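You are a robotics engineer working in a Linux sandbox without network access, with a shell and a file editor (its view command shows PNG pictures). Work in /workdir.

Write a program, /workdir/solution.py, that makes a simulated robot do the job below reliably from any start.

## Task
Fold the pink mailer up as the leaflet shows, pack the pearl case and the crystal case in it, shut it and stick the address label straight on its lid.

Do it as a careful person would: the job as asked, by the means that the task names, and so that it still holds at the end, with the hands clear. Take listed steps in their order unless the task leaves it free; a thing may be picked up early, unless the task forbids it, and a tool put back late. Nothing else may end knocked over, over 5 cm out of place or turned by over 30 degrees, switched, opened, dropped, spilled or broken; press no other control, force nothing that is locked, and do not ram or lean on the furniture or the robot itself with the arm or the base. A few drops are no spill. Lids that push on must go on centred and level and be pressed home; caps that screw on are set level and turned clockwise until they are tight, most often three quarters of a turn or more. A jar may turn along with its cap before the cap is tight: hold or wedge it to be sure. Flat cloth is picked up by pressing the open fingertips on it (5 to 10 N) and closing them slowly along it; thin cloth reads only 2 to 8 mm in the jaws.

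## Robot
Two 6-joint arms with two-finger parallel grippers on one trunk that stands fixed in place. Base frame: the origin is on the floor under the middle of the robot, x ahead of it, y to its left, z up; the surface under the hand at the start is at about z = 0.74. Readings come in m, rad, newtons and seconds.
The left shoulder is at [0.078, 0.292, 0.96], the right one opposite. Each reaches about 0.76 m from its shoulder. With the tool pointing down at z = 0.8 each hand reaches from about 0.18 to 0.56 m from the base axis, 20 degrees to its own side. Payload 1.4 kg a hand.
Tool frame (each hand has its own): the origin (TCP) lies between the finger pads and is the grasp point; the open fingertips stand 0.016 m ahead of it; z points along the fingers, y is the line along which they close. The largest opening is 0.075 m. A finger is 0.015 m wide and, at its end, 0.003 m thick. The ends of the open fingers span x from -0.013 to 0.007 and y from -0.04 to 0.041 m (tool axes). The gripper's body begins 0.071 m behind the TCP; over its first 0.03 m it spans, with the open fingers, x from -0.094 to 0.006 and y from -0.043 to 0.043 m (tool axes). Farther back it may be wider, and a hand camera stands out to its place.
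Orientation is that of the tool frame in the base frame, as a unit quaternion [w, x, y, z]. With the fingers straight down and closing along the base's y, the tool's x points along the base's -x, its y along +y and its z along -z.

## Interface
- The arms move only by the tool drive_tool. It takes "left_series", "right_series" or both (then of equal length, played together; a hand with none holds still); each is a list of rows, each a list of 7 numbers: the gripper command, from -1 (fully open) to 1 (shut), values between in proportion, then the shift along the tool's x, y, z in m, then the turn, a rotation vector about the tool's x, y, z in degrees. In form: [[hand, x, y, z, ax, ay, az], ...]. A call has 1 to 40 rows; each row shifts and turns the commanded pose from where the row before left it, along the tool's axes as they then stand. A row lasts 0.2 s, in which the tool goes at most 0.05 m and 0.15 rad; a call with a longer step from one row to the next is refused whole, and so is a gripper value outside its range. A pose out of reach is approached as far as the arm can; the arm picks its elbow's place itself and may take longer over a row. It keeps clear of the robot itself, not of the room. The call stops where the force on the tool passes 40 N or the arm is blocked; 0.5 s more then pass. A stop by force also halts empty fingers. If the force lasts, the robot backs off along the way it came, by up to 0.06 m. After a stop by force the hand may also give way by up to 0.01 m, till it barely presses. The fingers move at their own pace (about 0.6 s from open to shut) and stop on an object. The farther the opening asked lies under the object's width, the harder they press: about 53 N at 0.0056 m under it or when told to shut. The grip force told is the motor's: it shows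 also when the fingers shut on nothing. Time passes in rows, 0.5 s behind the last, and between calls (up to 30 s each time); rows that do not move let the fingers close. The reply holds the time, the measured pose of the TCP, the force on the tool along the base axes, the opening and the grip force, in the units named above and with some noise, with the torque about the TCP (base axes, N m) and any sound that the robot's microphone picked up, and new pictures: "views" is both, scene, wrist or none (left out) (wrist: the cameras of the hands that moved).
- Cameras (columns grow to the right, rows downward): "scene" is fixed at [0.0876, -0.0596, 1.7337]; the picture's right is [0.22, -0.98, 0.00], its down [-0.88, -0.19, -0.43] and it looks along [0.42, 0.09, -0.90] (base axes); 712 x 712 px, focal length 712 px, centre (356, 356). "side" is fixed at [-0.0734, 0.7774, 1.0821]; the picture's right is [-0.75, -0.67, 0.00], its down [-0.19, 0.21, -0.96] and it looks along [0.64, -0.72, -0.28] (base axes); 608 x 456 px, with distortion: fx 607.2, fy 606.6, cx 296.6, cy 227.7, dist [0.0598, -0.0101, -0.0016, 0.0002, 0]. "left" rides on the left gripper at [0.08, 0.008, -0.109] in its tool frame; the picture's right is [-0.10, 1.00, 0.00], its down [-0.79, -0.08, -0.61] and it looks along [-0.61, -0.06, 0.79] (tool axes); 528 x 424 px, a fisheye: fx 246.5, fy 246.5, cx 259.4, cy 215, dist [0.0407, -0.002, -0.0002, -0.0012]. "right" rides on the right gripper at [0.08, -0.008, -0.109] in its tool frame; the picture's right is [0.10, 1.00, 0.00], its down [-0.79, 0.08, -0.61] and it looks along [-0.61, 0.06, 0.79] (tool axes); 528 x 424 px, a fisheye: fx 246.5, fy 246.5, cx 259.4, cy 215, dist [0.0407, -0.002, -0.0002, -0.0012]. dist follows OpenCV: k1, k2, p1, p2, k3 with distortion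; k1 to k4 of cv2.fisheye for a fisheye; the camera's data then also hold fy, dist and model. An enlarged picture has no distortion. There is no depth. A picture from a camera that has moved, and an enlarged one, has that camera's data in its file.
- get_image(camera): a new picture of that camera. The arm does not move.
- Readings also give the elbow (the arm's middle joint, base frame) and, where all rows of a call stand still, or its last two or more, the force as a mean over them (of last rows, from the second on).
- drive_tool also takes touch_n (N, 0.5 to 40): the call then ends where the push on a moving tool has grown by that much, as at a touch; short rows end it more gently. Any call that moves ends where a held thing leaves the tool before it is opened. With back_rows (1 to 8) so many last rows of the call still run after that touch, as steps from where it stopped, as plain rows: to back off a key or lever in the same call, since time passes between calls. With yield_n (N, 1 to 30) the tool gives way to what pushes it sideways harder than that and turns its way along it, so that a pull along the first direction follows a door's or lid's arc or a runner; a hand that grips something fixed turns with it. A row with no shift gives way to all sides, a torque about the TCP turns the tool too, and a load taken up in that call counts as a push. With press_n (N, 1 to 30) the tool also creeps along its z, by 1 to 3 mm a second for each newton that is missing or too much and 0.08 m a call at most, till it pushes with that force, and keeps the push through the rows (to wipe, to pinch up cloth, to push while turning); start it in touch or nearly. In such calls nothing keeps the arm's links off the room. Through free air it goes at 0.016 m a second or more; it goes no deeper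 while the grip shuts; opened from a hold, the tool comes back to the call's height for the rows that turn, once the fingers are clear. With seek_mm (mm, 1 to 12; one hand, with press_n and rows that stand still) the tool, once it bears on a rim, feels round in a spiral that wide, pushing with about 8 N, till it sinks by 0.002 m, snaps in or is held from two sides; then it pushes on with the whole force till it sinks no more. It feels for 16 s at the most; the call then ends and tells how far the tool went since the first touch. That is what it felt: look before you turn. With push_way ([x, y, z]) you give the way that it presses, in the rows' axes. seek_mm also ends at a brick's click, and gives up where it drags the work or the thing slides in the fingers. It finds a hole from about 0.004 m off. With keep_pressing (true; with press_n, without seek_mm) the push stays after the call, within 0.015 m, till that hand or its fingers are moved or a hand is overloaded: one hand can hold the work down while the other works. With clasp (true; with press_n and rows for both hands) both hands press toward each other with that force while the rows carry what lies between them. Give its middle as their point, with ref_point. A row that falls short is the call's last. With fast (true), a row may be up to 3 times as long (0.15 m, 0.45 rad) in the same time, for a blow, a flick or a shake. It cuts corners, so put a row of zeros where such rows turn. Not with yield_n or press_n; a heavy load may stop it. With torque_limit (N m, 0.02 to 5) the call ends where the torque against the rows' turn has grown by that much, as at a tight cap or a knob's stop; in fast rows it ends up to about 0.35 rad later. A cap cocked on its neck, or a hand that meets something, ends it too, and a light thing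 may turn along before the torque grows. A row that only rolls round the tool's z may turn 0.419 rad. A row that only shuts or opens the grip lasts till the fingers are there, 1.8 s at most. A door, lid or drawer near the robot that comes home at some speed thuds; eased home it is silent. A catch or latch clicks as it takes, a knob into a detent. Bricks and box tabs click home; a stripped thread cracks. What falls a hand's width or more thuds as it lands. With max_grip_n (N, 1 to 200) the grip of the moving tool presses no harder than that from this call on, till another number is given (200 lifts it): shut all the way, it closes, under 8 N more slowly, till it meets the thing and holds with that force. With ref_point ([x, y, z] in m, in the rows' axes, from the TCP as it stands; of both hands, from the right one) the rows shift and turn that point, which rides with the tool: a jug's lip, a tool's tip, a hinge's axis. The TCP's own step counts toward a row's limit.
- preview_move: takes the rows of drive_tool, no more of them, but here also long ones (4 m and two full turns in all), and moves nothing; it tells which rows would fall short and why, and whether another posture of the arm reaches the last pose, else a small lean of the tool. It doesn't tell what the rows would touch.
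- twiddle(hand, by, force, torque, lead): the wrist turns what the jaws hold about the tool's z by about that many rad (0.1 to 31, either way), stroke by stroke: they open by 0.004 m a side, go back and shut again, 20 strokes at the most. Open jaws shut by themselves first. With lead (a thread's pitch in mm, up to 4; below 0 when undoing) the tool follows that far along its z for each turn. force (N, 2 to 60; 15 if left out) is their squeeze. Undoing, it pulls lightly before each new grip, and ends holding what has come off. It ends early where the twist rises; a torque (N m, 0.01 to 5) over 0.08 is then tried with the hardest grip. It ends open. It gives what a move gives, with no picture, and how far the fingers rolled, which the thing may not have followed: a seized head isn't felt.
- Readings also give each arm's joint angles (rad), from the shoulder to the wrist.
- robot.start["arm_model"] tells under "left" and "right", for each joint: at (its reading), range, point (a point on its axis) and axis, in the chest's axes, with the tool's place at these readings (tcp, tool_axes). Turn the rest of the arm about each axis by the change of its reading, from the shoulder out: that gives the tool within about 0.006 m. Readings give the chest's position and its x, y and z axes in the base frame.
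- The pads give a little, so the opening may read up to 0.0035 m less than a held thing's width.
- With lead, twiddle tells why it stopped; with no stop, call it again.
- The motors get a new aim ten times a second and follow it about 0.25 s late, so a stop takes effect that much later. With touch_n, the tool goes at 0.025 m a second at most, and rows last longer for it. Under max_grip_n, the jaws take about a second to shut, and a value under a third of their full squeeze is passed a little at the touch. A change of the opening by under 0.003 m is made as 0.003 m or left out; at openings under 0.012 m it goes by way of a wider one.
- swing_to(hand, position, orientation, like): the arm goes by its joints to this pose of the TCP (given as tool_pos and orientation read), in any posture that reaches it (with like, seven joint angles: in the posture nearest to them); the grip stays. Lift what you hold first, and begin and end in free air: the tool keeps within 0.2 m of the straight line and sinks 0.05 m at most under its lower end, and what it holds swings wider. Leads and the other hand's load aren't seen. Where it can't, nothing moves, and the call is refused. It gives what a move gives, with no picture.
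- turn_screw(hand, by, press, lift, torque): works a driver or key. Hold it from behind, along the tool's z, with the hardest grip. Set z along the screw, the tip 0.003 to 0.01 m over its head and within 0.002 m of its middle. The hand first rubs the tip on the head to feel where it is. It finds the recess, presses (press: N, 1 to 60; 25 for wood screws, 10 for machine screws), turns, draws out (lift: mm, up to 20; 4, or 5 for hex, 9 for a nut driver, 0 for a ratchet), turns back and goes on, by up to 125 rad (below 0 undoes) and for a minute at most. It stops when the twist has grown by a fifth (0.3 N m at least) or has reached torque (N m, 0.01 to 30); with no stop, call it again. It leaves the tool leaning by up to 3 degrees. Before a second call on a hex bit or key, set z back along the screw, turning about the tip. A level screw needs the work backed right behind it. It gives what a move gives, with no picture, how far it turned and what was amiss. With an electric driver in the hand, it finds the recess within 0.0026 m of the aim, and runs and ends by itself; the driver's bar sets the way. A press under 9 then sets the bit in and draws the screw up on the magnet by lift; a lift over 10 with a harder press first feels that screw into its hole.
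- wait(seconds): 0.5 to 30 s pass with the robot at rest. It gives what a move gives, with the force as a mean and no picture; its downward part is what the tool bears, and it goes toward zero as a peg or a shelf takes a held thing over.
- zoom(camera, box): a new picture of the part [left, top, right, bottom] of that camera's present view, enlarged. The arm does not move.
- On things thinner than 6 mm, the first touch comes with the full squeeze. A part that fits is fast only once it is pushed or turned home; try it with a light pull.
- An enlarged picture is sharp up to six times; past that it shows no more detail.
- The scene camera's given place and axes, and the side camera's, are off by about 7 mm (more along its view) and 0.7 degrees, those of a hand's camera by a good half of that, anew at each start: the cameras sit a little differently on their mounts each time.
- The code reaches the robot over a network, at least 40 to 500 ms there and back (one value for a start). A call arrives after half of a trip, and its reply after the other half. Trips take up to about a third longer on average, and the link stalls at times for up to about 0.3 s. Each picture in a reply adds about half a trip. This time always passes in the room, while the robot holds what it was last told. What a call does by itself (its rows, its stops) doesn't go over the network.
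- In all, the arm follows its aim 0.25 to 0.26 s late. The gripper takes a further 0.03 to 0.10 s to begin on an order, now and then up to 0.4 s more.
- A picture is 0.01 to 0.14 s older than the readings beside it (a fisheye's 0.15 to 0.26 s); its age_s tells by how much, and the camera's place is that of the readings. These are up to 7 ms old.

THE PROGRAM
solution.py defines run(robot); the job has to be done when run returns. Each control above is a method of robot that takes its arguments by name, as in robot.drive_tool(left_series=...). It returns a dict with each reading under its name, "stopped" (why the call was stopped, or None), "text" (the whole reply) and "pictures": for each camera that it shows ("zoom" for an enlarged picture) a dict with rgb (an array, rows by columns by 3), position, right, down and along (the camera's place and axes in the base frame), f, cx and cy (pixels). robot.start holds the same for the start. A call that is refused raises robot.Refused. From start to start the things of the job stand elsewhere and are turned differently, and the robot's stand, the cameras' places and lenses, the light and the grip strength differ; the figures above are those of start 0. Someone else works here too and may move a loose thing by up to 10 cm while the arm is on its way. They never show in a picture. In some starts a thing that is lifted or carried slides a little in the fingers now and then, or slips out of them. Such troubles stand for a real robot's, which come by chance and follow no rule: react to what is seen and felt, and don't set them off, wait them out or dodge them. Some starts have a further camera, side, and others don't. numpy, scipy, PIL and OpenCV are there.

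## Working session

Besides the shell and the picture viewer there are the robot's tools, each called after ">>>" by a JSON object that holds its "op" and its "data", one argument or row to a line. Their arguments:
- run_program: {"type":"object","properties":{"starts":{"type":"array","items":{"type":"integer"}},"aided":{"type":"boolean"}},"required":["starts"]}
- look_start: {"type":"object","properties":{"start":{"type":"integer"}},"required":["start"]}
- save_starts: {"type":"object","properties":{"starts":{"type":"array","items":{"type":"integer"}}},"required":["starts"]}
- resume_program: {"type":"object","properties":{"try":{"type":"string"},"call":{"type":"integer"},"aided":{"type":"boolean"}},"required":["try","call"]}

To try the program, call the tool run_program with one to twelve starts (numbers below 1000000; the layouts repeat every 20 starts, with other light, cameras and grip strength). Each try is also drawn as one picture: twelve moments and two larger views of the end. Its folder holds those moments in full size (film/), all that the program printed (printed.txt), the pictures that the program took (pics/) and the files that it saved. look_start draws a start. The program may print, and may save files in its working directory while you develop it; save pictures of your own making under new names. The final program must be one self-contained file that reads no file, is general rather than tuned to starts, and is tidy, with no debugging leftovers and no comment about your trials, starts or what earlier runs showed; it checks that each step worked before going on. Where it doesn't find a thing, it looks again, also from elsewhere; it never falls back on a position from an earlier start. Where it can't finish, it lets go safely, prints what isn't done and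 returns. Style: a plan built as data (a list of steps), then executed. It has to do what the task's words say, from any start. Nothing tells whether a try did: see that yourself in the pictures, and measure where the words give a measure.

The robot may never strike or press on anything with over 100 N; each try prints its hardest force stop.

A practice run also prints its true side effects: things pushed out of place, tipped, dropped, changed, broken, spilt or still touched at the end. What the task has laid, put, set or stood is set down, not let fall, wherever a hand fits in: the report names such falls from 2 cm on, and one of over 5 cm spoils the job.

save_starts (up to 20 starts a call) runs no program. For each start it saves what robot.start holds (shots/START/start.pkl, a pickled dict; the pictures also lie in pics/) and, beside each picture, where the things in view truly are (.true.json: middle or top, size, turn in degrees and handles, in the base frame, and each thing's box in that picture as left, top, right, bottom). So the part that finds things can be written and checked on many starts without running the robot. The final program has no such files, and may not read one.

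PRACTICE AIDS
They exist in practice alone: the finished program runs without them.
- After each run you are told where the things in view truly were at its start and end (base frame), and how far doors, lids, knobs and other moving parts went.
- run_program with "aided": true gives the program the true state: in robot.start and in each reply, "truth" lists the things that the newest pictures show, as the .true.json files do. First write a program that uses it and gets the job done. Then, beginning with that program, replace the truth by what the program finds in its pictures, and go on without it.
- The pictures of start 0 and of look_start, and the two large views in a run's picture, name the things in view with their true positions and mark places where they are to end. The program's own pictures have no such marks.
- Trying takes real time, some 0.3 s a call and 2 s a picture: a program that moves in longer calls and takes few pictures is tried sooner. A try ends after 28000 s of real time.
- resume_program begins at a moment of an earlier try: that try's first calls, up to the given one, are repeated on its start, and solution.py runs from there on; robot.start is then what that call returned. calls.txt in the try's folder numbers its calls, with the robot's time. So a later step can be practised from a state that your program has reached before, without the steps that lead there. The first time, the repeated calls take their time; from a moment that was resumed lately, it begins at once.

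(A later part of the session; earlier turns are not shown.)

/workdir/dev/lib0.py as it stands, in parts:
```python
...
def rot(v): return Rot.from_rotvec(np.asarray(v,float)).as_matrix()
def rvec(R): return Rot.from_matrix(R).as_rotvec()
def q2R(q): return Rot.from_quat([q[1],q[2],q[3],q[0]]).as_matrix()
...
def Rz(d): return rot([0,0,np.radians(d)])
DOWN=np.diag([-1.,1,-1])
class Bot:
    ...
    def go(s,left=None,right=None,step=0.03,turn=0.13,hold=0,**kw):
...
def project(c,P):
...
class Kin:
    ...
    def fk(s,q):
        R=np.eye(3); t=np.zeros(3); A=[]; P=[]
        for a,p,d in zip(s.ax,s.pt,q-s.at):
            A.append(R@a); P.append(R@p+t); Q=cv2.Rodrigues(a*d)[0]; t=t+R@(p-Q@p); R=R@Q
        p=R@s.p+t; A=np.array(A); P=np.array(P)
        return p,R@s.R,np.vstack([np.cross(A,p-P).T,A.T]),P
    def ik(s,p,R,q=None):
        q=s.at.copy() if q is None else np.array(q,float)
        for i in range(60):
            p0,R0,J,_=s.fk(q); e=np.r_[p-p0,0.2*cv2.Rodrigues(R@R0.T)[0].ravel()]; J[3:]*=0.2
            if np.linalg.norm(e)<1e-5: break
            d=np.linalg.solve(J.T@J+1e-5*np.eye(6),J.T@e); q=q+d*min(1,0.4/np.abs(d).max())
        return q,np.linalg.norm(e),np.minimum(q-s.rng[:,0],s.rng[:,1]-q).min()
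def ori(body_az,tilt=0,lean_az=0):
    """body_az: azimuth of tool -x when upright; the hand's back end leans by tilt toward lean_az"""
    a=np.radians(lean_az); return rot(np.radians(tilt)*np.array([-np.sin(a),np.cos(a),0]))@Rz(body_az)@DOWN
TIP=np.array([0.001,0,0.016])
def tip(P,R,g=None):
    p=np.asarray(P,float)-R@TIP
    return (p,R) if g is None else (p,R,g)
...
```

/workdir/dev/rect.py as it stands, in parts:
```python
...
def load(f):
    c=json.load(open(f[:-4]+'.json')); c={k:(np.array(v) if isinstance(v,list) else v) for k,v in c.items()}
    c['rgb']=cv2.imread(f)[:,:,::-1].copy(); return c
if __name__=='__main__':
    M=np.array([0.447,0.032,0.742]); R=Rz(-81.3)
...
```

>>> {"op": "run_program", "data": {
  "starts": [0],
  "aided": true
}}

```text
start 0: the program ran to its end; ended at 25 s after 21 calls; force stops 0; side effects: parcel is still touched; picture: runs/006_start0/film.png
truly, at the start (base frame, m): pink mailer middle [0.447, 0.032, 0.741], turned -81.0 degrees; pearl case middle [0.569, 0.256, 0.748], turned 124.0 degrees; pink mailer inside top [0.451, 0.033, 0.742], turned -81.0 degrees; crystal case middle [0.394, 0.397, 0.748], turned -64.0 degrees; address label middle [0.505, -0.27, 0.815], turned -115.0 degrees; pink mailer right front ear middle [0.386, -0.09, 0.741], turned to -0.0 degrees (shut 90.0, open 0.0); pink mailer front wall middle [0.368, 0.02, 0.741], turned to 0.0 degrees (shut 90.0, open 0.0); pink mailer right outer wall middle [0.465, -0.086, 0.741], turned to -0.0 degrees (shut 90.0, open 0.0); pink mailer right wall top middle [0.469, -0.116, 0.741], turned to 0.0 degrees (shut 90.0, open 0.0); pink mailer right inner wall middle [0.474, -0.145, 0.741], turned to 0.0 degrees (shut 90.0,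 open 0.0); pink mailer left front ear middle [0.353, 0.131, 0.741], turned to -0.0 degrees (shut 90.0, open 0.0); pink mailer right back ear middle [0.541, -0.067, 0.741], turned to 0.0 degrees (shut 90.0, open 0.0); pink mailer left wall top middle [0.424, 0.18, 0.741], turned to 0.0 degrees (shut 90.0, open 0.0); pink mailer left inner wall middle [0.42, 0.209, 0.741], turned to 0.0 degrees (shut 90.0, open 0.0); pink mailer back wall middle [0.525, 0.044, 0.741], turned to -0.0 degrees (shut 90.0, open 0.0); pink mailer left outer wall middle [0.429, 0.15, 0.741], turned to -0.0 degrees (shut 90.0, open 0.0)
truly, at the end (base frame, m): pink mailer middle [0.447, 0.031, 0.741], turned -81.0 degrees; pearl case middle [0.569, 0.256, 0.748], turned 124.0 degrees; pink mailer inside top [0.451, 0.032, 0.742], turned -81.0 degrees; crystal case middle [0.394, 0.397, 0.748], turned -64.0 degrees; address label middle [0.505, -0.27, 0.815], turned -115.0 degrees; pink mailer left outer wall middle [0.429, 0.149, 0.741], turned to 0.0 degrees (shut 90.0, open 0.0); pink mailer left back ear middle [0.507, 0.154, 0.741], turned to 0.0 degrees (shut 90.0, open 0.0); pink mailer front wall middle [0.368, 0.019, 0.741], turned to -0.0 degrees (shut 90.0, open 0.0); pink mailer right front ear middle [0.386, -0.091, 0.741], turned to -0.0 degrees (shut 90.0, open 0.0); pink mailer left wall top middle [0.424, 0.179, 0.741], turned to -0.0 degrees (shut 90.0, open 0.0); pink mailer back wall middle [0.525, 0.043, 0.741], turned to 0.0 degrees (shut 90.0, open 0.0); pink mailer left inner wall middle [0.42, 0.208, 0.741], turned to -0.0 degrees (shut 90.0, open 0.0); pink mailer left front ear middle [0.353, 0.13, 0.741], turned to 0.0 degrees (shut 90.0, open 0.0); pink mailer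 right outer wall middle [0.465, -0.087, 0.741], turned to -0.0 degrees (shut 90.0, open 0.0); pink mailer left lid wing middle [0.588, 0.156, 0.741], turned to 0.0 degrees (shut 90.0, open 0.0); pink mailer right wall top middle [0.469, -0.117, 0.741], turned to -0.0 degrees (shut 90.0, open 0.0)
truly, parts that move: pink mailer right front ear turns from 90 (shut) to 0 (open) degrees: -0 at the start, -0 to -0 on the way, -0 at the end; pink mailer front wall turns from 90 (shut) to 0 (open) degrees: 0 at the start, 0 to 0 on the way, -0 at the end; pink mailer right outer wall turns from 90 (shut) to 0 (open) degrees: -0 at the start, -0 to -0 on the way, -0 at the end; pink mailer right wall top turns from 90 (shut) to 0 (open) degrees: 0 at the start, 0 to 0 on the way, -0 at the end; pink mailer right inner wall turns from 90 (shut) to 0 (open) degrees: 0 at the start, 0 to 0 on the way, 0 at the end; pink mailer left front ear turns from 90 (shut) to 0 (open) degrees: -0 at the start, -0 to -0 on the way, 0 at the end; pink mailer right back ear turns from 90 (shut) to 0 (open) degrees: 0 at the start, 0 to 0 on the way, 0 at the end; pink mailer left wall top turns from 90 (shut) to 0 (open) degrees: 0 at the start, 0 to 0 on the way, -0 at the end
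 right t 3.0 p [ 0.3274 -0.037   0.9072] err [ 0.7 -4.1 52.7] rot [-1.3  1.5  5.5] F [0.7, 1.1, -0.1] gap 0.0 stop None
time: 3.0
left_tool_pos: [0.2846, 0.1751, 1.0251]
left_orientation: [0.0, 0.002, 1.0, 0.001]
left_ft_force: [-0.1, -0.4, 0.1]
left_wrist_torque: [0.01, 0.01, -0.01]
left_finger_gap: 0.075
left_grasp_force: 0.0
left_joint angles: [0.438, 0.106, 0.0, 1.534, 1.503, 1.573, 0.433]
left_elbow: [0.103, 0.2799, 1.223]
right_tool_pos: [0.3274, -0.037, 0.9072]
right_orientation: [0.131, 0.6, 0.774, 0.154]
right_ft_force: [0.7, 1.1, -0.1]
right_wrist_torque: [0.0, 0.03, 0.0]
right_finger_gap: 0.0
right_grasp_force: 40.0
right_joint angles: [0.77, 0.066, 0.0, 2.122, 0.602, 1.784, 2.051]
right_elbow: [0.0871, -0.274, 1.2229]
right hand out of reach, approached as far as the arm can: row 12 (row 12: joint 6 at its end (1 is at the shoulder); short by 0.005 m and 0.105 rad)
right joints allow a turn about the tool's z of: [0.0, -4.189]
chest position: [-0.0001, -0.0, 0.96]
chest axes: [[1.0, 0.0, 0.0], [0.0, 1.0, 0.0], [0.0, 0.0, 1.0]]
 right t 9.6 p [ 0.329  -0.032   0.7634] err [2.1 0.9 1.8] rot [-0.  -0.6 -0.3] F [-0.7, -0.2, 1.2] gap 0.0 stop None
-114 7 [  45.2 -118.7    7.6] [ 3.3 -7.1 14.9] {} [([0.447, 0.032, 0.741], -81.0, 0)]
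-111 7 [  45.4 -118.5    7.1] [ 5.3 -9.3 19.7] {} [([0.447, 0.032, 0.741], -81.0, 0)]
-108 7 [  45.5 -118.1    6.7] [  6.3 -10.8  23.1] {} [([0.447, 0.032, 0.741], -81.0, 0)]
-105 7 [  45.7 -117.9    6.4] [  5.6 -11.5  24.5] {} [([0.447, 0.032, 0.741], -81.0, 0)]
-102 7 [  45.9 -117.7    6.2] [  6.  -11.9  24.9] {} [([0.447, 0.032, 0.741], -81.0, 0)]
-99 7 [  46.1 -117.5    6. ] [  6.8 -12.6  27. ] {} [([0.447, 0.031, 0.741], -81.0, 0)]
-99 9 [  46.  -117.3    6.6] [  3.9 -12.3  22.1] {} [([0.447, 0.031, 0.741], -81.0, 0)]
-99 11 [  45.6 -117.     7.3] [ 1.5 -9.2 14.5] {} [([0.447, 0.031, 0.741], -81.0, 0)]
-99 14 [  45.1 -100.1   14. ] [ 0.1 -1.4  1.7] {} [([0.447, 0.031, 0.741], -81.0, 0)]
-99 18 [ 44.7 -98.1  18.3] [-0.3  0.1 -0.8] {} [([0.447, 0.031, 0.741], -81.0, 0)]
-99 24 [ 44.5 -98.1  23.6] [ 0.3  0.6 -1.2] {} [([0.447, 0.031, 0.741], -81.0, 0)]
```

```bash
cd /workdir; dev/mont - 3 500 zoom
```

```text
/workdir/runs/006_start0 6
```

View /workdir/view/m.png

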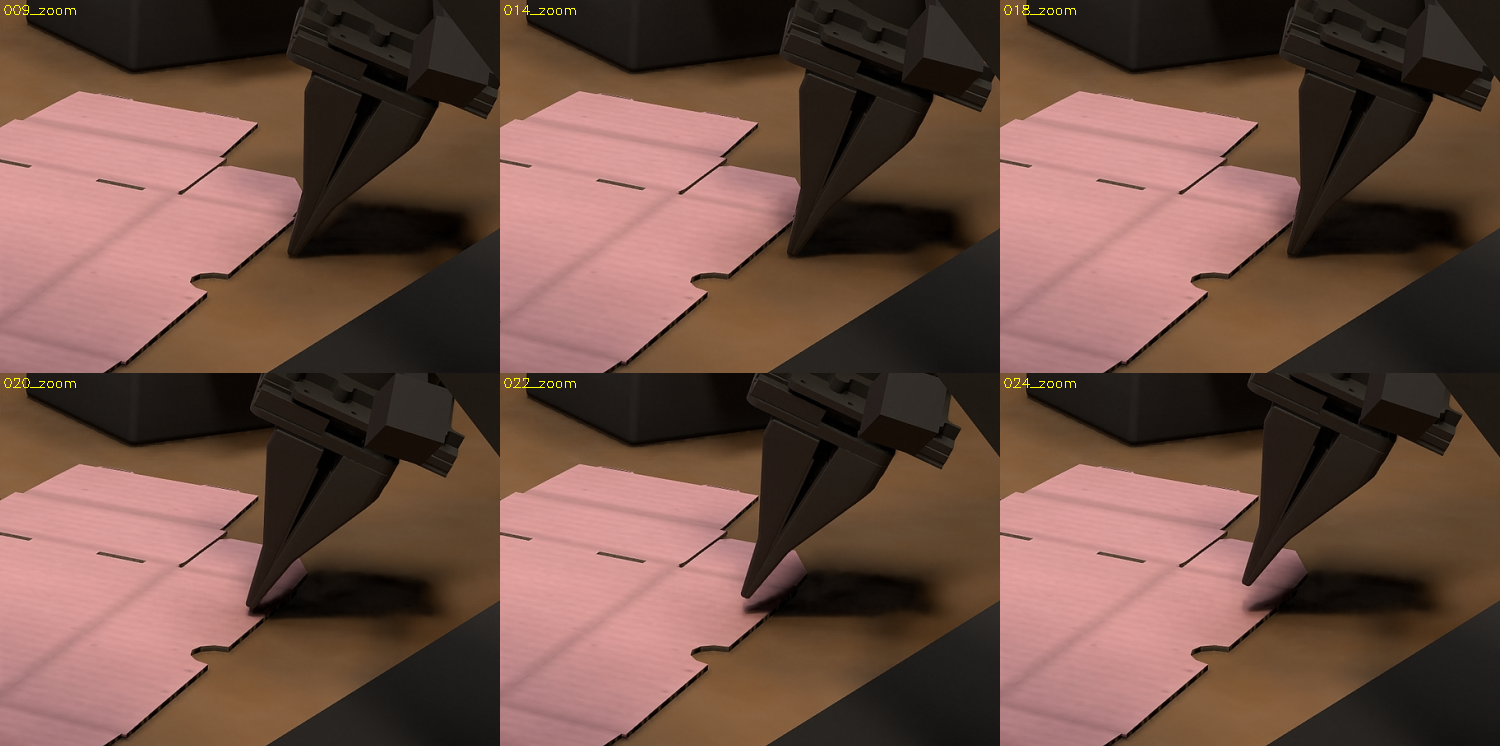

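```bash
cd /workdir/dev; cat > e3.py <<'E'
HULL=np.array([[x,y,z] for x in (-0.1,0.01) for y in (-0.06,0.06) for z in (-0.06,-0.1)]+[[0.1,y,z] for y in (-0.025,0.025) for z in (-0.09,-0.13)]+[[-0.044+x,y,-0.27] for x in (-0.07,0.07) for y in (-0.07,0.07)]+[[0,y,0.016] for y in (-0.04,0.04)])
def run(robot):
    b=Bot(robot); b.cams=robot.start['pictures']; K={h:Kin(robot.start['arm_model'][h]) for h in ('left','right')}
    T={t['name']:t for t in robot.start['truth']}; M=np.array(T['pink mailer']['centre'])
    park={'left':([0.25,0.45,0.98],DOWN,-1),'right':([0.25,-0.45,0.98],DOWN,-1)}
    data=[]; rs=np.random.RandomState(int(M[0]*1000))
    def rec(h,r,kind):
        data.append(dict(h=h,kind=kind,cmd=b.cmd[h],r={k:v for k,v in r.items() if k!='text'}))
    r=b.go(left=[park['left']],right=[park['right']],views='scene'); rec('left',r,'scene')
    for h,sg in (('left',1),('right',-1)):
        n=0
        while n<26:
            press=n>=22
            P=np.array([rs.uniform(0.27,0.45),rs.uniform(-0.12,0.12)+M[1]*0.5,0.74+(0.03 if press else rs.uniform(0.04,0.14))])
            R=ori(sg*rs.uniform(-130,70),rs.uniform(0,45),rs.uniform(0,360)); p=P-R@TIP
            H=p+HULL@R.T; q0=np.array(b.last[h+'_joint angles'])[[0,1,3,4,5,6]]
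            if H[:,2].min()<0.768 or H[:,0].min()<0.19 or H[:,0].max()>0.56 or (H[:,1].min()<-0.17 and H[H[:,1]<-0.17,2].min()<0.85): continue
            ok=True; p0,R0=b.cmd[h]; q=q0
            for f in np.linspace(0,1,9)[1:]:
                pp=p0+(p-p0)*f; RR=R0@rot(rvec(R0.T@R)*f)
                q,e,m=K[h].ik(pp,RR,q); HH=pp+HULL@RR.T
                if e>1e-4 or m<0.04 or HH[:,2].min()<0.766 or (n>0 and HH[:,0].min()<0.18): ok=False; break
            if not ok and n==0 and f<1: 
                pass
            if not ok: continue
            n+=1; g=1 if press else -1
            r=b.go(**{h:[(p,R,g)]},hold=4,views='wrist'); rec(h,r,'free')
            if press:
                z=0.016
                for i in range(16):
                    r=b.go(**{h:[tip([P[0],P[1],0.74+z],R)]},hold=2,step=0.01); z-=0.003; F=np.linalg.norm(r[h+'_ft_force'])
                    if F>2.5: r={**r,'pictures':robot.get_image(camera=h)['pictures']}
                    rec(h,r,'press')
                    if F>11 or r['stopped']: break
                b.go(**{h:[(p,R,g)]})
        p,R=b.cmd[h]; b.go(**{h:[(p+[0,0,0.08],R),(np.array([0.33,sg*0.15,0.92]),DOWN),park[h]]})
    r=b.go(left=[park['left']],views='scene'); rec('left',r,'scene')
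    pickle.dump(dict(start=robot.start,data=data),open('data.pkl','wb'))
E
./mk lib0.py e3.py
```

```text
built
```

>>> {"op": "run_program", "data": {
  "starts": [15,16,14],
  "aided": true
}}

```text
start 15: the program ran to its end; ended at 308 s after 147 calls; force stops 0; side effects: none; picture: runs/007_start15/film.png
truly, at the start (base frame, m): pink mailer middle [0.354, 0.019, 0.741], turned -81.0 degrees; pearl case middle [0.572, 0.284, 0.748], turned 77.0 degrees; pink mailer inside top [0.358, 0.019, 0.742], turned -81.0 degrees; crystal case middle [0.456, 0.288, 0.748], turned 117.0 degrees; address label middle [0.562, -0.215, 0.815], turned -54.0 degrees; pink mailer right front ear middle [0.294, -0.104, 0.741], turned to -0.0 degrees (shut 90.0, open 0.0); pink mailer right outer wall middle [0.372, -0.1, 0.741], turned to -0.0 degrees (shut 90.0, open 0.0); pink mailer right wall top middle [0.377, -0.129, 0.741], turned to 0.0 degrees (shut 90.0, open 0.0); pink mailer right inner wall middle [0.382, -0.158, 0.741], turned to 0.0 degrees (shut 90.0, open 0.0); pink mailer front wall middle [0.276, 0.006, 0.741], turned to 0.0 degrees (shut 90.0, open 0.0); pink mailer right back ear middle [0.448, -0.08, 0.741], turned to 0.0 degrees (shut 90.0, open 0.0); pink mailer back wall middle [0.433, 0.031, 0.741], turned to -0.0 degrees (shut 90.0, open 0.0); pink mailer left inner wall middle [0.327, 0.196, 0.741], turned to 0.0 degrees (shut 90.0, open 0.0); pink mailer left wall top middle [0.331, 0.166, 0.741], turned to 0.0 degrees (shut 90.0, open 0.0); pink mailer left outer wall middle [0.336, 0.137, 0.741], turned to -0.0 degrees (shut 90.0, open 0.0); pink mailer right lid wing middle [0.527, -0.058, 0.741], turned to 0.0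 degrees (shut 90.0, open 0.0)
truly, at the end (base frame, m): pink mailer middle [0.354, 0.019, 0.741], turned -81.0 degrees; pearl case middle [0.572, 0.284, 0.748], turned 77.0 degrees; pink mailer inside top [0.358, 0.019, 0.743], turned -81.0 degrees; crystal case middle [0.456, 0.288, 0.748], turned 117.0 degrees; address label middle [0.562, -0.215, 0.815], turned -54.0 degrees; pink mailer left inner wall middle [0.327, 0.196, 0.741], turned to -0.0 degrees (shut 90.0, open 0.0); pink mailer left wall top middle [0.331, 0.166, 0.741], turned to -0.0 degrees (shut 90.0, open 0.0); pink mailer right inner wall middle [0.381, -0.159, 0.741], turned to -0.0 degrees (shut 90.0, open 0.0); pink mailer left outer wall middle [0.336, 0.137, 0.741], turned to 0.0 degrees (shut 90.0, open 0.0); pink mailer left front ear middle [0.26, 0.117, 0.741], turned to 0.0 degrees (shut 90.0, open 0.0); pink mailer right wall top middle [0.376, -0.129, 0.741], turned to 0.0 degrees (shut 90.0, open 0.0); pink mailer left back ear middle [0.414, 0.141, 0.741], turned to 0.0 degrees (shut 90.0, open 0.0); pink mailer right front ear middle [0.294, -0.104, 0.741], turned to 0.0 degrees (shut 90.0, open 0.0); pink mailer right outer wall middle [0.372, -0.1, 0.741], turned to 0.0 degrees (shut 90.0, open 0.0)
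truly, parts that move: pink mailer right front ear turns from 90 (shut) to 0 (open) degrees: -0 at the start, -0 to -0 on the way, 0 at the end; pink mailer right outer wall turns from 90 (shut) to 0 (open) degrees: -0 at the start, -0 to -0 on the way, 0 at the end; pink mailer right wall top turns from 90 (shut) to 0 (open) degrees: 0 at the start, 0 to 0 on the way, 0 at the end; pink mailer right inner wall turns from 90 (shut) to 0 (open) degrees: 0 at the start, 0 to 0 on the way, -0 at the end; pink mailer front wall turns from 90 (shut) to 0 (open) degrees: 0 at the start, 0 to 0 on the way, 0 at the end; pink mailer right back ear turns from 90 (shut) to 0 (open) degrees: 0 at the start, 0 to 0 on the way, 0 at the end; pink mailer back wall turns from 90 (shut) to 0 (open) degrees: -0 at the start, -0 to -0 on the way, 0 at the end; pink mailer left inner wall turns from 90 (shut) to 0 (open) degrees: 0 at the start, 0 to 0 on the way, -0 at the end

start 16: the program ran to its end; ended at 330 s after 142 calls; force stops 0; side effects: none; picture: runs/007_start16/film.png
truly, at the start (base frame, m): pink mailer middle [0.376, 0.03, 0.741], turned -75.0 degrees; pearl case middle [0.38, 0.303, 0.748], turned -36.0 degrees; pink mailer inside top [0.379, 0.031, 0.742], turned -75.0 degrees; crystal case middle [0.601, 0.286, 0.748], turned -39.0 degrees; address label middle [0.444, -0.391, 0.815], turned -112.0 degrees; pink mailer right front ear middle [0.329, -0.098, 0.741], turned to -0.0 degrees (shut 90.0, open 0.0); pink mailer right outer wall middle [0.407, -0.085, 0.741], turned to -0.0 degrees (shut 90.0, open 0.0); pink mailer front wall middle [0.299, 0.009, 0.741], turned to 0.0 degrees (shut 90.0, open 0.0); pink mailer right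 wall top middle [0.415, -0.114, 0.741], turned to 0.0 degrees (shut 90.0, open 0.0); pink mailer left front ear middle [0.271, 0.118, 0.741], turned to -0.0 degrees (shut 90.0, open 0.0); pink mailer left outer wall middle [0.344, 0.145, 0.741], turned to -0.0 degrees (shut 90.0, open 0.0); pink mailer left wall top middle [0.337, 0.174, 0.741], turned to 0.0 degrees (shut 90.0, open 0.0); pink mailer right inner wall middle [0.422, -0.143, 0.741], turned to 0.0 degrees (shut 90.0, open 0.0); pink mailer left inner wall middle [0.329, 0.203, 0.741], turned to 0.0 degrees (shut 90.0, open 0.0); pink mailer left back ear middle [0.422, 0.158, 0.741], turned to 0.0 degrees (shut 90.0, open 0.0); pink mailer right back ear middle [0.48, -0.058, 0.741], turned to 0.0 degrees (shut 90.0, open 0.0)
truly, at the end (base frame, m): pink mailer middle [0.375, 0.03, 0.741], turned -75.0 degrees; pearl case middle [0.38, 0.303, 0.748], turned -36.0 degrees; pink mailer inside top [0.379, 0.031, 0.742], turned -75.0 degrees; crystal case middle [0.601, 0.286, 0.748], turned -39.0 degrees; address label middle [0.444, -0.391, 0.815], turned -112.0 degrees; label feeder middle [0.484, -0.407, 0.777], turned -112.0 degrees; pink mailer left inner wall middle [0.329, 0.203, 0.741], turned to -0.0 degrees (shut 90.0, open 0.0); pink mailer left wall top middle [0.337, 0.175, 0.741], turned to -0.0 degrees (shut 90.0, open 0.0); pink mailer left outer wall middle [0.344, 0.146, 0.741], turned to 0.0 degrees (shut 90.0, open 0.0); pink mailer left front ear middle [0.271, 0.118, 0.741], turned to 0.0 degrees (shut 90.0, open 0.0); pink mailer left back ear middle [0.422, 0.158, 0.741], turned to 0.0 degrees (shut 90.0, open 0.0); pink mailer right inner wall middle [0.422, -0.143, 0.741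], turned to -0.0 degrees (shut 90.0, open 0.0); pink mailer left lid wing middle [0.502, 0.17, 0.741], turned to -0.0 degrees (shut 90.0, open 0.0); pink mailer right front ear middle [0.329, -0.098, 0.741], turned to 0.0 degrees (shut 90.0, open 0.0)
truly, parts that move: pink mailer right front ear turns from 90 (shut) to 0 (open) degrees: -0 at the start, -0 to -0 on the way, 0 at the end; pink mailer right outer wall turns from 90 (shut) to 0 (open) degrees: -0 at the start, -0 to -0 on the way, 0 at the end; pink mailer front wall turns from 90 (shut) to 0 (open) degrees: 0 at the start, 0 to 0 on the way, 0 at the end; pink mailer right wall top turns from 90 (shut) to 0 (open) degrees: 0 at the start, 0 to 0 on the way, -0 at the end; pink mailer left front ear turns from 90 (shut) to 0 (open) degrees: -0 at the start, -0 to -0 on the way, 0 at the end; pink mailer left outer wall turns from 90 (shut) to 0 (open) degrees: -0 at the start, -0 to -0 on the way, 0 at the end; pink mailer left wall top turns from 90 (shut) to 0 (open) degrees: 0 at the start, 0 to 0 on the way, -0 at the end; pink mailer right inner wall turns from 90 (shut) to 0 (open) degrees: 0 at the start, 0 to 0 on the way, -0 at the end

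start 14: the program ran to its end; ended at 282 s after 144 calls; force stops 0; side effects: none; picture: runs/007_start14/film.png
truly, at the start (base frame, m): pink mailer middle [0.403, 0.001, 0.741], turned -108.0 degrees; pearl case middle [0.424, 0.353, 0.748], turned 36.0 degrees; pink mailer inside top [0.407, -0.001, 0.742], turned -108.0 degrees; crystal case middle [0.66, 0.213, 0.748], turned 15.0 degrees; address label middle [0.436, -0.363, 0.815], turned -103.0 degrees; pink mailer right front ear middle [0.294, -0.081, 0.741], turned to -0.0 degrees (shut 90.0, open 0.0); pink mailer right outer wall middle [0.365, -0.113, 0.741], turned to -0.0 degrees (shut 90.0, open 0.0); pink mailer right wall top middle [0.356, -0.141, 0.741], turned to 0.0 degrees (shut 90.0, open 0.0); pink mailer right inner wall middle [0.347, -0.17, 0.741], turned to 0.0 degrees (shut 90.0, open 0.0); pink mailer front wall middle [0.328, 0.025, 0.741], turned to 0.0 degrees (shut 90.0, open 0.0); pink mailer right back ear middle [0.442, -0.13, 0.741], turned to 0.0 degrees (shut 90.0, open 0.0); pink mailer back wall middle [0.479, -0.025, 0.741], turned to -0.0 degrees (shut 90.0, open 0.0); pink mailer left front ear middle [0.364, 0.131, 0.741], turned to -0.0 degrees (shut 90.0, open 0.0); pink mailer right lid wing middle [0.522, -0.146, 0.741], turned to 0.0 degrees (shut 90.0, open 0.0); pink mailer left outer wall middle [0.441, 0.114, 0.741], turned to -0.0 degrees (shut 90.0, open 0.0); pink mailer lid middle [0.553, -0.049, 0.741], turned to -0.0 degrees (shut 90.0, open 0.0)
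truly, at the end (base frame, m): pink mailer middle [0.403, 0.001, 0.741], turned -108.0 degrees; pearl case middle [0.424, 0.353, 0.748], turned 36.0 degrees; pink mailer inside top [0.407, -0.001, 0.743], turned -108.0 degrees; crystal case middle [0.66, 0.213, 0.748], turned 15.0 degrees; address label middle [0.436, -0.363, 0.815], turned -103.0 degrees; label feeder middle [0.478, -0.373, 0.777], turned -103.0 degrees; pink mailer right inner wall middle [0.347, -0.169, 0.741], turned to -0.0 degrees (shut 90.0, open 0.0); pink mailer right wall top middle [0.356, -0.141, 0.741], turned to -0.0 degrees (shut 90.0, open 0.0); pink mailer left front ear middle [0.364, 0.131, 0.741], turned to 0.2 degrees (shut 90.0, open 0.0); pink mailer left inner wall middle [0.459, 0.171, 0.741], turned to -0.0 degrees (shut 90.0, open 0.0); pink mailer right outer wall middle [0.365, -0.113, 0.741], turned to 0.0 degrees (shut 90.0, open 0.0); pink mailer left wall top middle [0.45, 0.143, 0.741], turned to -0.0 degrees (shut 90.0, open 0.0); pink mailer right front ear middle [0.294, -0.081, 0.741], turned to 0.0 degrees (shut 90.0, open 0.0); pink mailer right back ear middle [0.442, -0.13, 0.741], turned to 0.0 degrees (shut 90.0, open 0.0); pink mailer left outer wall middle [0.441, 0.114, 0.741], turned to 0.0 degrees (shut 90.0, open 0.0)
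truly, parts that move: pink mailer right front ear turns from 90 (shut) to 0 (open) degrees: -0 at the start, -0 to -0 on the way, 0 at the end; pink mailer right outer wall turns from 90 (shut) to 0 (open) degrees: -0 at the start, -0 to -0 on the way, 0 at the end; pink mailer right wall top turns from 90 (shut) to 0 (open) degrees: 0 at the start, 0 to 0 on the way, -0 at the end; pink mailer right inner wall turns from 90 (shut) to 0 (open) degrees: 0 at the start, 0 to 0 on the way, -0 at the end; pink mailer front wall turns from 90 (shut) to 0 (open) degrees: 0 at the start, -0.5 to 0.1 on the way, 0.1 at the end; pink mailer right back ear turns from 90 (shut) to 0 (open) degrees: 0 at the start, 0 to 0 on the way, 0 at the end; pink mailer back wall turns from 90 (shut) to 0 (open) degrees: -0 at the start, -0 to 0.1 on the way, 0 at the end; pink mailer left front ear turns from 90 (shut) to 0 (open) degrees: -0 at the start, -0 to 0.2 on the way, 0.2 at the end
```

```bash
cd /workdir; ls -la runs/*/data.pkl; df -h . | tail -1
```

```text
-rw-r--r-- 1 agent agent 56313404 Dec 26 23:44 runs/007_start14/data.pkl
-rw-r--r-- 1 agent agent 56993670 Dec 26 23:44 runs/007_start15/data.pkl
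-rw-r--r-- 1 agent agent 54968623 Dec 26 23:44 runs/007_start16/data.pkl
/dev/vda        252G  1.8G   80G   3% /
```

```bash
cd /workdir/dev; cat > vis0.py <<'E'
from lib0 import *
import glob,json
HALF=[(0,-95.3),(5.5,-96.8),(9.5,-100.8),(11,-106.3),(89.4,-106.3),(89.4,-104.7),(112.3,-103),(137,-88.8),(137,-58.7),(133,-54.7),(92,-54.7),(92,-53),(146.7,-53),(146.7,-49.7),(152.4,-49.4),(204.7,-46.6),(204.7,-37.5),(207,-36),(207,-19),(204.7,-17.5),
(204.7,17.5),(207,19),(207,36),(204.7,37.5),(204.7,46.6),(152.4,49.4),(146.7,49.7),(146.7,53),(92,53),(92,54.7),(133,54.7),(137,58.7),(137,88.8),(112.3,103),(89.4,104.7),(89.4,106.3),(82.4,106.3),(82.4,108),(90,109.5),(98,113.5),(104.5,119),(115,131),(127.7,151),(127.7,185.3),(82.4,201),(82.4,207),(77.5,207),(77.5,233),(75.5,241.5),(70.5,249),(63.5,253.3),(55.5,254.7)]
OUT=np.array(HALF+[(-x,y) for x,y in HALF[:0:-1]])/1000
SLOTS=[np.array([(sx*86.3+a,sy*27.3+b) for a,b in ((-2.1,-11),(-2.1,11),(2.1,11),(2.1,-11))])/1000 for sx in(-1,1) for sy in(-1,1)]
def samples(polys,step=0.004):
    P=[];N=[]
    for poly in polys:
        for a,b in zip(poly,np.roll(poly,-1,0)):
            L=np.linalg.norm(b-a)
            if L<0.007: continue
            if abs(a[0])>0.2068 and abs(b[0])>0.2068: continue
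            if abs(abs(a[1])-0.054)<0.0015 and abs(abs(b[1])-0.054)<0.0015: continue
            n=int(L/step); t=(np.arange(n)+0.5)/n; t=t[(t*L>0.0015)&((1-t)*L>0.0015)]
            P+=list(a+t[:,None]*(b-a)); N+=[np.array([b[1]-a[1],a[0]-b[0]])/L]*len(t)
    return np.c_[P,np.zeros(len(P))],np.c_[N,np.zeros(len(P))]
EP,EN=samples([OUT]+SLOTS)
def pink(rgb):
    f=cv2.GaussianBlur(rgb.astype(np.float32),(0,0),0.7); r,g,b=f[...,0],f[...,1],f[...,2]
    m=(r+b-2*g)/(r+g+b+120)
    return m,f
def cam_R(c): 
    U,_,V=np.linalg.svd(np.array([c['right'],c['down'],c['along']]).T); return U@V
def with_pose(c,p,R): return {**c,'position':p,'right':R[:,0],'down':R[:,1],'along':R[:,2]}
def samp(im,u): return cv2.remap(im,u[...,0].astype(np.float32)-0.5,u[...,1].astype(np.float32)-0.5,cv2.INTER_LINEAR,borderValue=0)
def fit_cam(c,W,WN,ranges=(30,20,12,8,5,3,3,2),prior=(0.02,0.1),ret=False):
    m,f=pink(c['rgb']); p0,R0=c['position'].copy(),cam_R(c); p,R=p0.copy(),R0.copy()
    lum=f[...,2]*0.6+f[...,0]*0.4
    thr=0.5*np.percentile(m[(f[...,0]>110)&(m>0.05)],50) if ((f[...,0]>110)&(m>0.05)).sum()>100 else 0.05
    soft=np.clip((m-thr)/thr+0.5,0,1)*np.clip((f[...,0]-55)/40,0,1); dark=(f[...,0]<60).astype(np.float32)
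    H,Wd=m.shape; piv=p0+R0[:,2]*0.14
    for rg in ranges:
        cc=with_pose(c,p,R); u=project(cc,W); t=project(cc,W+0.001*np.cross(WN,[0,0,1]))-u; n=np.c_[t[:,1],-t[:,0]]; n/=np.linalg.norm(n,axis=1)[:,None]+1e-9
        n*=np.sign(((project(cc,W+0.001*WN)-u)*n).sum(1))[:,None]
        st=max(0.25,rg/20); k=int(round(max(1.0,rg/8)/st)); s=np.arange(-int(rg/st)-2*k,int(rg/st)+2*k+1)*st
        U=u[:,None]+s[None,:,None]*n[:,None]; a=samp(soft,U); l=samp(lum,U); dk=samp(dark,U)
        sc=(a[:,:-4*k]+a[:,k:-3*k]-a[:,3*k:-k]-a[:,4*k:])/2
        if rg<=5:
            g=(l[:,k:-3*k]-l[:,3*k:-k])/(l[:,:-4*k]+20); val=g*(sc>0.25)
        else: val=sc*(1-np.maximum(dk[:,4*k:],dk[:,3*k:-k]))*(1-0.3*np.abs(s[2*k:-2*k])/rg)
        j=val.argmax(1); ii=np.arange(len(j)); v=val[ii,j]; jj=np.clip(j,1,val.shape[1]-2)
        y0,y1,y2=val[ii,jj-1],val[ii,jj],val[ii,jj+1]
        d=s[2*k:-2*k][jj]+st*np.clip(0.5*(y0-y2)/(y0-2*y1+y2-1e-9),-1,1)
        ok=(v>(0.08 if rg<=5 else 0.4))&(j==jj)&(u[:,0]>4)&(u[:,0]<Wd-4)&(u[:,1]>4)&(u[:,1]<H-4)&((W-p)@R[:,2]>0.02)
        if ok.sum()<10: return None
        J=[]
        for i in range(6):
            e=np.zeros(6); e[i]=1e-4; Q=rot(e[3:]); J.append(((project(with_pose(c,piv+Q@(p-piv)+e[:3],Q@R),W[ok])-u[ok])*n[ok]).sum(1)/1e-4)
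        J=np.array(J).T; dd=d[ok]; x=np.zeros(6); sig=max(0.35,rg/6)
        Pr=np.diag([1/prior[0]**2]*3+[1/prior[1]**2]*3)*(10 if rg>8 else 1)
        for it in range(8):
            w=1/(1+((dd-J@x)/(sig*(3 if it<2 else 1)))**2)**2/sig**2
            A=J.T@(J*w[:,None])+Pr; x=np.linalg.solve(A,J.T@(w*dd))
        Q=rot(x[3:]); p=piv+Q@(p-piv)+x[:3]; R=Q@R; piv=piv+x[:3]
    res=dd-J@x
    return dict(p=p,R=R,n=int((np.abs(res)<0.7).sum()),tot=int(ok.sum()),rms=float(np.median(np.abs(res))),cov=np.linalg.inv(A),u=u[ok]+n[ok]*dd[:,None],res=res,idx=np.where(ok)[0])
def blank_pose(truth):
    ref={'back wall':(0,52.4),'front wall':(0,-52.4),'left back ear':(-89.3,80),'left front ear':(-89.3,-80),'right back ear':(89.3,80),'right front ear':(89.3,-80),'left inner wall':(-152.4,0),'right inner wall':(152.4,0),'left outer wall':(-92,0),'right outer wall':(92,0),'left wall top':(-146.6,0),'right wall top':(146.6,0),'lid':(0,106.5)}
    A=[];B=[]
    for t in truth:
        if t['name']=='pink mailer': A.append((0,0)); B.append(t['centre'][:2])
        if t['name'][12:] in ref: A.append(ref[t['name'][12:]]); B.append(t['pivot'][:2])
    A=np.array(A)/1000;B=np.array(B); a=A-A.mean(0); b=B-B.mean(0)
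    y=np.arctan2((a[:,0]*b[:,1]-a[:,1]*b[:,0]).sum(),(a*b).sum()); R=Rz(np.degrees(y))
    return np.r_[B.mean(0)-R[:2,:2]@A.mean(0),0.7418],R
def draw(c,p,R,W,fit=None,k=2):
    im=cv2.resize(c['rgb'][:,:,::-1],None,fx=k,fy=k)
    for u in project(c,W): cv2.circle(im,tuple(int(x) for x in np.clip(u*k,-1e4,1e4)),1,(255,0,0),-1)
    for u in project(with_pose(c,p,R),W): cv2.circle(im,tuple(int(x) for x in np.clip(u*k,-1e4,1e4)),1,(0,255,0),-1)
    return im
if __name__=='__main__':
    out=[]; ims=[]
    for run in sorted(glob.glob('/workdir/runs/007_*')):
        D=pickle.load(open(run+'/data.pkl','rb')); M,RM=blank_pose(D['start']['truth']); W=M+EP@RM.T; WN=EN@RM.T
        for d in D['data']:
            r=d['r']; h=d['h']; rec=dict(run=run[-2:],h=h,kind=d['kind'],cmd=d['cmd'],r={k:v for k,v in r.items() if k!='pictures'},model=D['start']['arm_model'][h],M=M,RM=RM)
            if h in r.get('pictures',{}):
                c=r['pictures'][h]; F=fit_cam(c,W,WN); rec['cam']={k:v for k,v in c.items() if k!='rgb'}; rec['fit']=F
                if F and len(ims)<200: ims.append(draw(c,F['p'],F['R'],W,k=1)); cv2.putText(ims[-1],f"{F['n']}/{F['tot']} {F['rms']:.2f}",(5,20),0,0.6,(0,255,255),2)
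            out.append(rec)
    pickle.dump(out,open('/workdir/dev/cal.pkl','wb'))
    a=ims[::17][:12]; cv2.imwrite('/workdir/view/m.png',np.vstack([np.hstack(a[i:i+4]) for i in range(0,12,4)]))
    fs=[o['fit'] for o in out if 'fit' in o]; print(len(fs),sum(f is None for f in fs),np.percentile([f['n'] for f in fs if f],[5,10,25,50,75]))
E
python3 vis0.py
```

```text
218 0 [137.85 151.   179.25 208.   236.  ]
```

View /workdir/view/m.png

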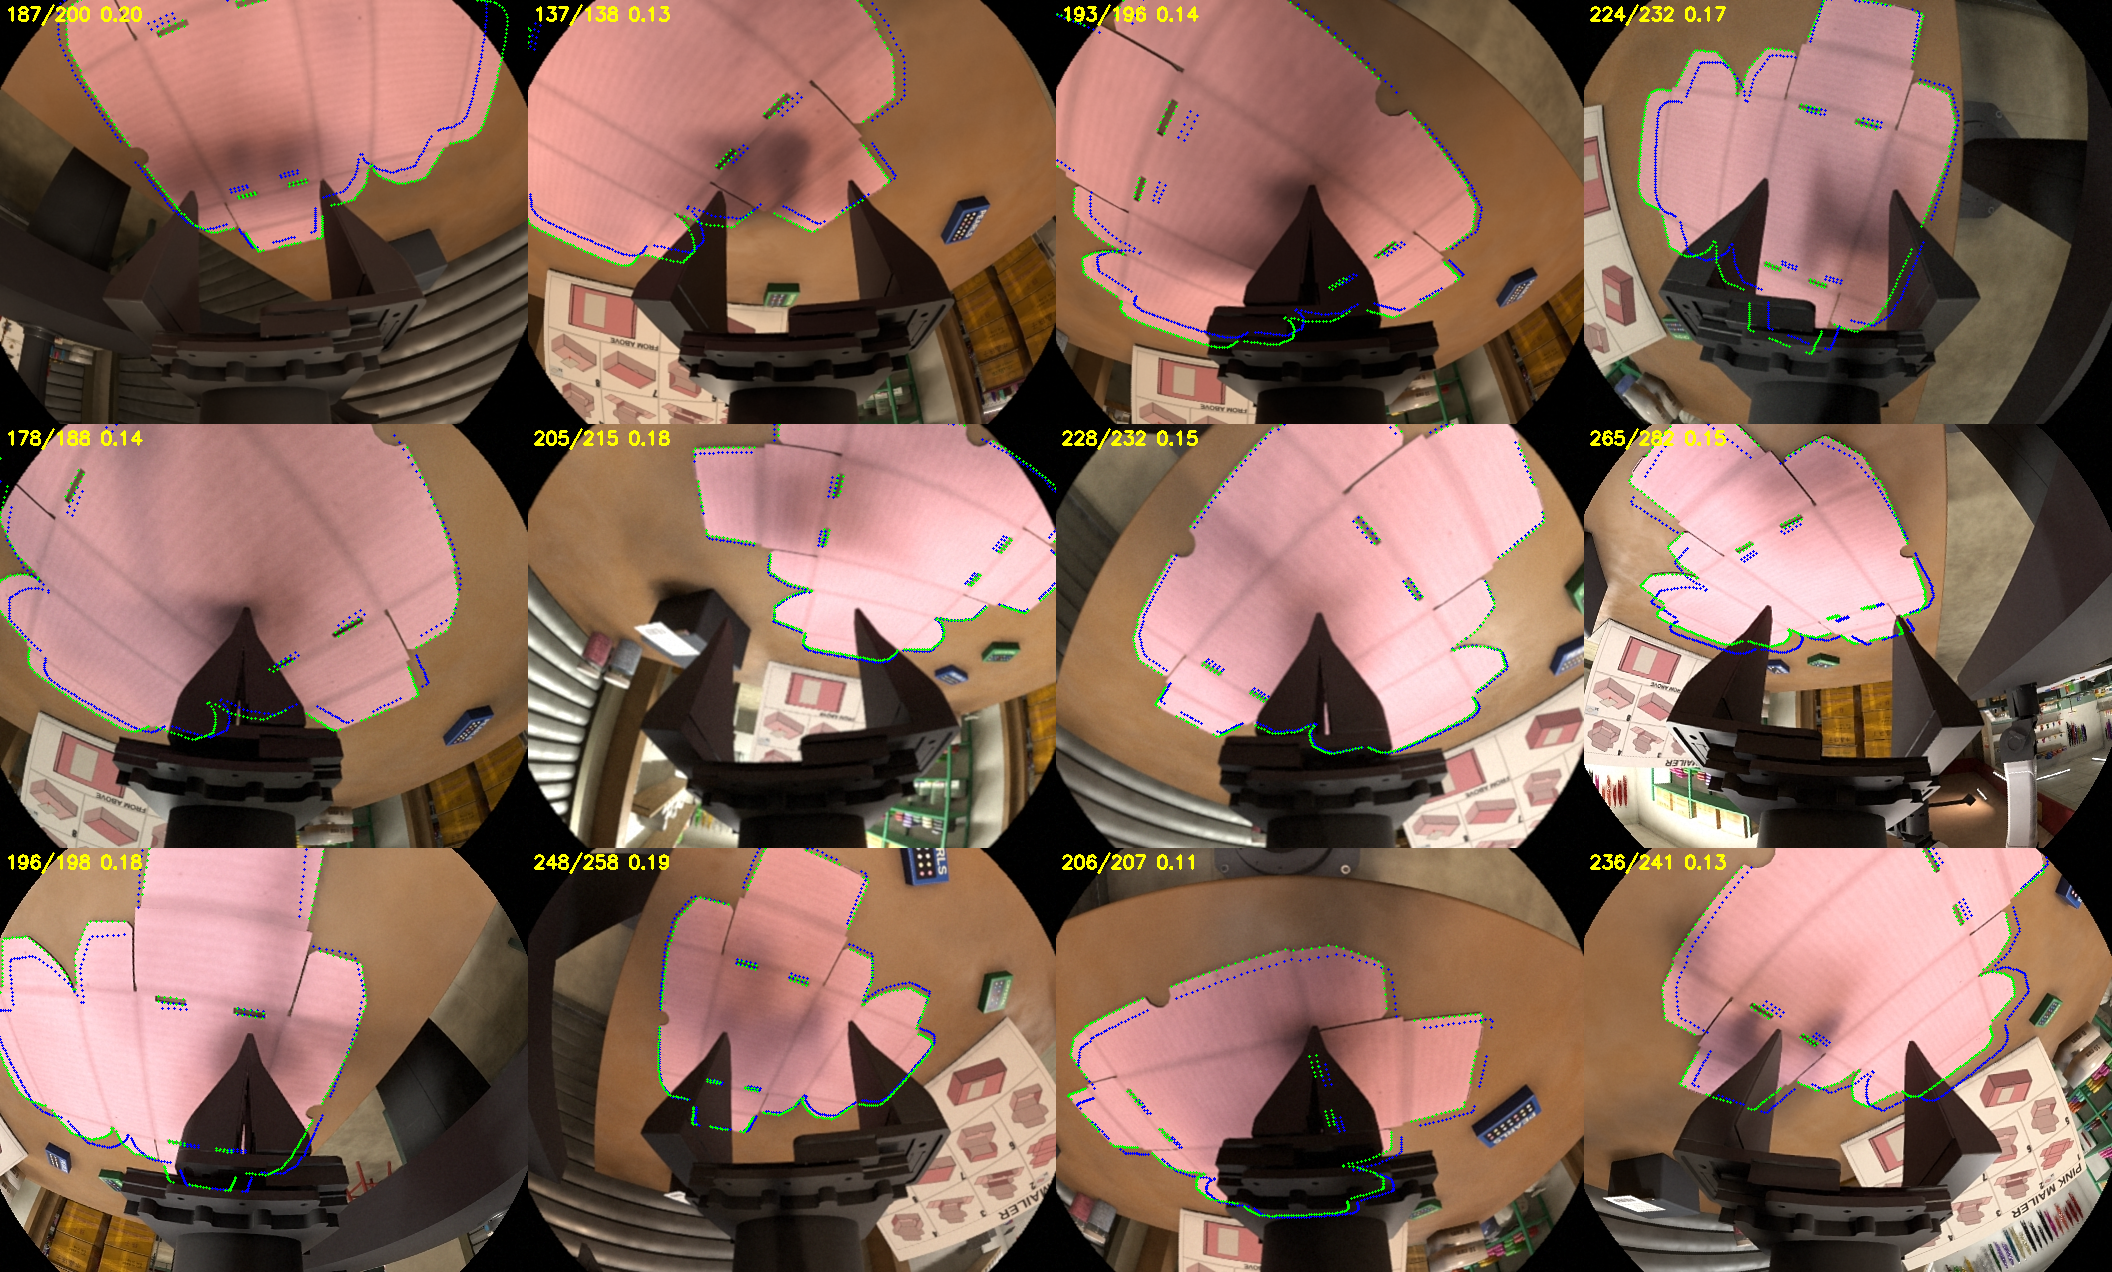

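```bash
cd /workdir/dev; cat > an1.py <<'E'
from vis0 import *
from scipy.optimize import least_squares
out=pickle.load(open('cal.pkl','rb'))
IDX=[0,1,3,4,5,6]
def plot(series,name,W=420,H=260,cols=3):
    ims=[]
    for title,groups in series:
        im=np.full((H,W,3),255,np.uint8); X=np.concatenate([g[0] for g in groups]); Y=np.concatenate([g[1] for g in groups])
        x0,x1,y0,y1=X.min(),X.max()+1e-9,Y.min(),Y.max()+1e-9
        for g,col in zip(groups,[(0,0,255),(0,150,0),(255,0,0),(0,150,200),(200,0,200),(0,0,0)]*5):
            for x,y in zip(*g): cv2.circle(im,(int(10+(x-x0)/(x1-x0)*(W-20)),int(H-10-(y-y0)/(y1-y0)*(H-40))),2,col,-1)
        cv2.putText(im,f'{title} x[{x0:.2f},{x1:.2f}] y[{y0:.2f},{y1:.2f}]',(4,14),0,0.45,(0,0,0),1); cv2.rectangle(im,(0,0),(W-1,H-1),(0,0,0)); ims.append(im)
    while len(ims)%cols: ims.append(ims[0]*0)
    cv2.imwrite(name,np.vstack([np.hstack(ims[i:i+cols]) for i in range(0,len(ims),cols)]))
G={}
for o in out:
    if o['kind']=='scene': continue
    h=o['h']; K=Kin(o['model']); r=o['r']; q=np.array(r[h+'_joint angles'])[IDX]
    p,R=np.array(r[h+'_tool_pos']),q2R(r[h+'_orientation'])
    p0,R0,J,P=K.fk(q); o['fkerr']=np.linalg.norm(p0-p)
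    o['q']=K.ik(p,R,q)[0]; o['qc']=K.ik(*o['cmd'],q)[0]; o['K']=K; o['p'],o['R']=p,R
    o['tau']=J.T@np.r_[r[h+'_ft_force'],r[h+'_wrist_torque']]
    G.setdefault((o['run'],h),[]).append(o)
def gtorque(K,q):
    p,R,J,P=K.fk(q); A=J[3:].T
    # point masses: upper arm, elbow, forearm, wrist, hand
    pts=[((P[1]+P[2])/2,1.0,2),((P[2]+P[3])/2,1.0,3),(P[3]*0.3+P[4]*0.7,0.45,4),(P[5],0.4,5),(p+R@[-0.04,0,-0.11],0.7,6)]
    return np.array([sum(A[j]@np.cross(c-P[j],[0,0,-9.81*m]) for c,m,n in pts if n>j) for j in range(6)])
if __name__=='__main__':
    print('fk err',np.percentile([o['fkerr'] for g in G.values() for o in g],[50,99]))
    A=[o for g in G.values() for o in g]
    dq=np.array([o['q']-o['qc'] for o in A]); tau=np.array([o['tau'] for o in A]); fr=np.array([o['kind']=='free' for o in A])
    for j in range(6): print(j,'kp',(tau[:,j]@dq[:,j])/(dq[:,j]@dq[:,j]),'free dq std deg',np.degrees(dq[fr,j].std()),'tau std',tau[fr,j].std())
    S=[(f'j{j+1} tau vs dq',[(np.degrees(dq[fr,j]),tau[fr,j]),(np.degrees(dq[~fr,j]),tau[~fr,j])]) for j in range(6)]
    D=[[] for j in range(6)]
    for k,g in G.items():
        g=[o for o in g if o.get('fit')]; X=[];T=[]
        for o in g:
            c=o['cam']; Rc=cam_R(c); Rt=o['fit']['R']@Rc.T@o['R']; pt=o['fit']['p']+o['fit']['R']@Rc.T@(o['p']-c['position'])
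            X.append(o['K'].ik(pt,Rt,o['q'])[0]-o['q']); T.append(gtorque(o['K'],o['q'])+o['tau'])
            o['dp']=pt-o['p']; o['dr']=np.degrees(rvec(Rt@o['R'].T))
        X=np.degrees(X);T=np.array(T); print(k,X.mean(0),X.std(0),np.std([o['dp'] for o in g],0)*1000)
        for j in range(6): D[j].append((T[:,j],X[:,j]))
    plot(S+[(f'j{j+1} err vs load',D[j]) for j in range(6)],'/workdir/view/m.png')
E
python3 an1.py
```

```text
fk err [0.0004 0.0009]
0 kp 9.176381946716107 free dq std deg 0.12947840552452358 tau std 0.20439918452934197
1 kp 171.13269360441 free dq std deg 0.28163787250923583 tau std 0.22264613881054635
2 kp 17.61416696484403 free dq std deg 0.48603772205188833 tau std 0.32524192655556006
3 kp 11.207559934191858 free dq std deg 0.395379838608294 tau std 0.24056564681332773
4 kp 6.697112436829223 free dq std deg 0.22012760100363954 tau std 0.07958166346315834
5 kp 0.632329370245739 free dq std deg 0.24877449447067249 tau std 0.041269951996006395
('14', 'left') [-2.0706  1.5397 -1.302   1.9282 -2.186  -1.8079] [0.2428 0.4089 0.5995 0.518  0.3203 0.2505] [1.4935 2.0188 2.0559]
('14', 'right') [ 0.0073  1.9065 -2.5707  1.2074 -0.8236 -4.6056] [0.5026 1.478  2.8255 1.4677 0.2551 0.4972] [3.4479 1.511  2.3277]
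('15', 'left') [ 0.8833  0.2449  0.5738 -1.2496  1.9296  1.5045] [0.1585 0.4249 0.8044 0.4146 0.1598 0.137 ] [1.5763 1.168  1.2999]
('15', 'right') [ 0.5144  0.1656  0.8307 -1.6291 -0.3888 -4.6224] [0.2381 0.8583 1.5289 0.7058 0.3386 0.2294] [1.4001 1.4083 1.8451]
('16', 'left') [-1.1328  0.2298 -1.1489  2.2186 -0.0768  0.608 ] [0.263  0.4684 0.7325 0.3695 0.3067 0.2891] [2.7029 2.3507 2.2191]
('16', 'right') [ 1.9674 -1.5904  4.1298 -6.5709  1.6567 -0.7145] [0.3662 0.5883 1.1782 0.7238 0.2577 0.3886] [1.7736 3.3747 3.0066]
```

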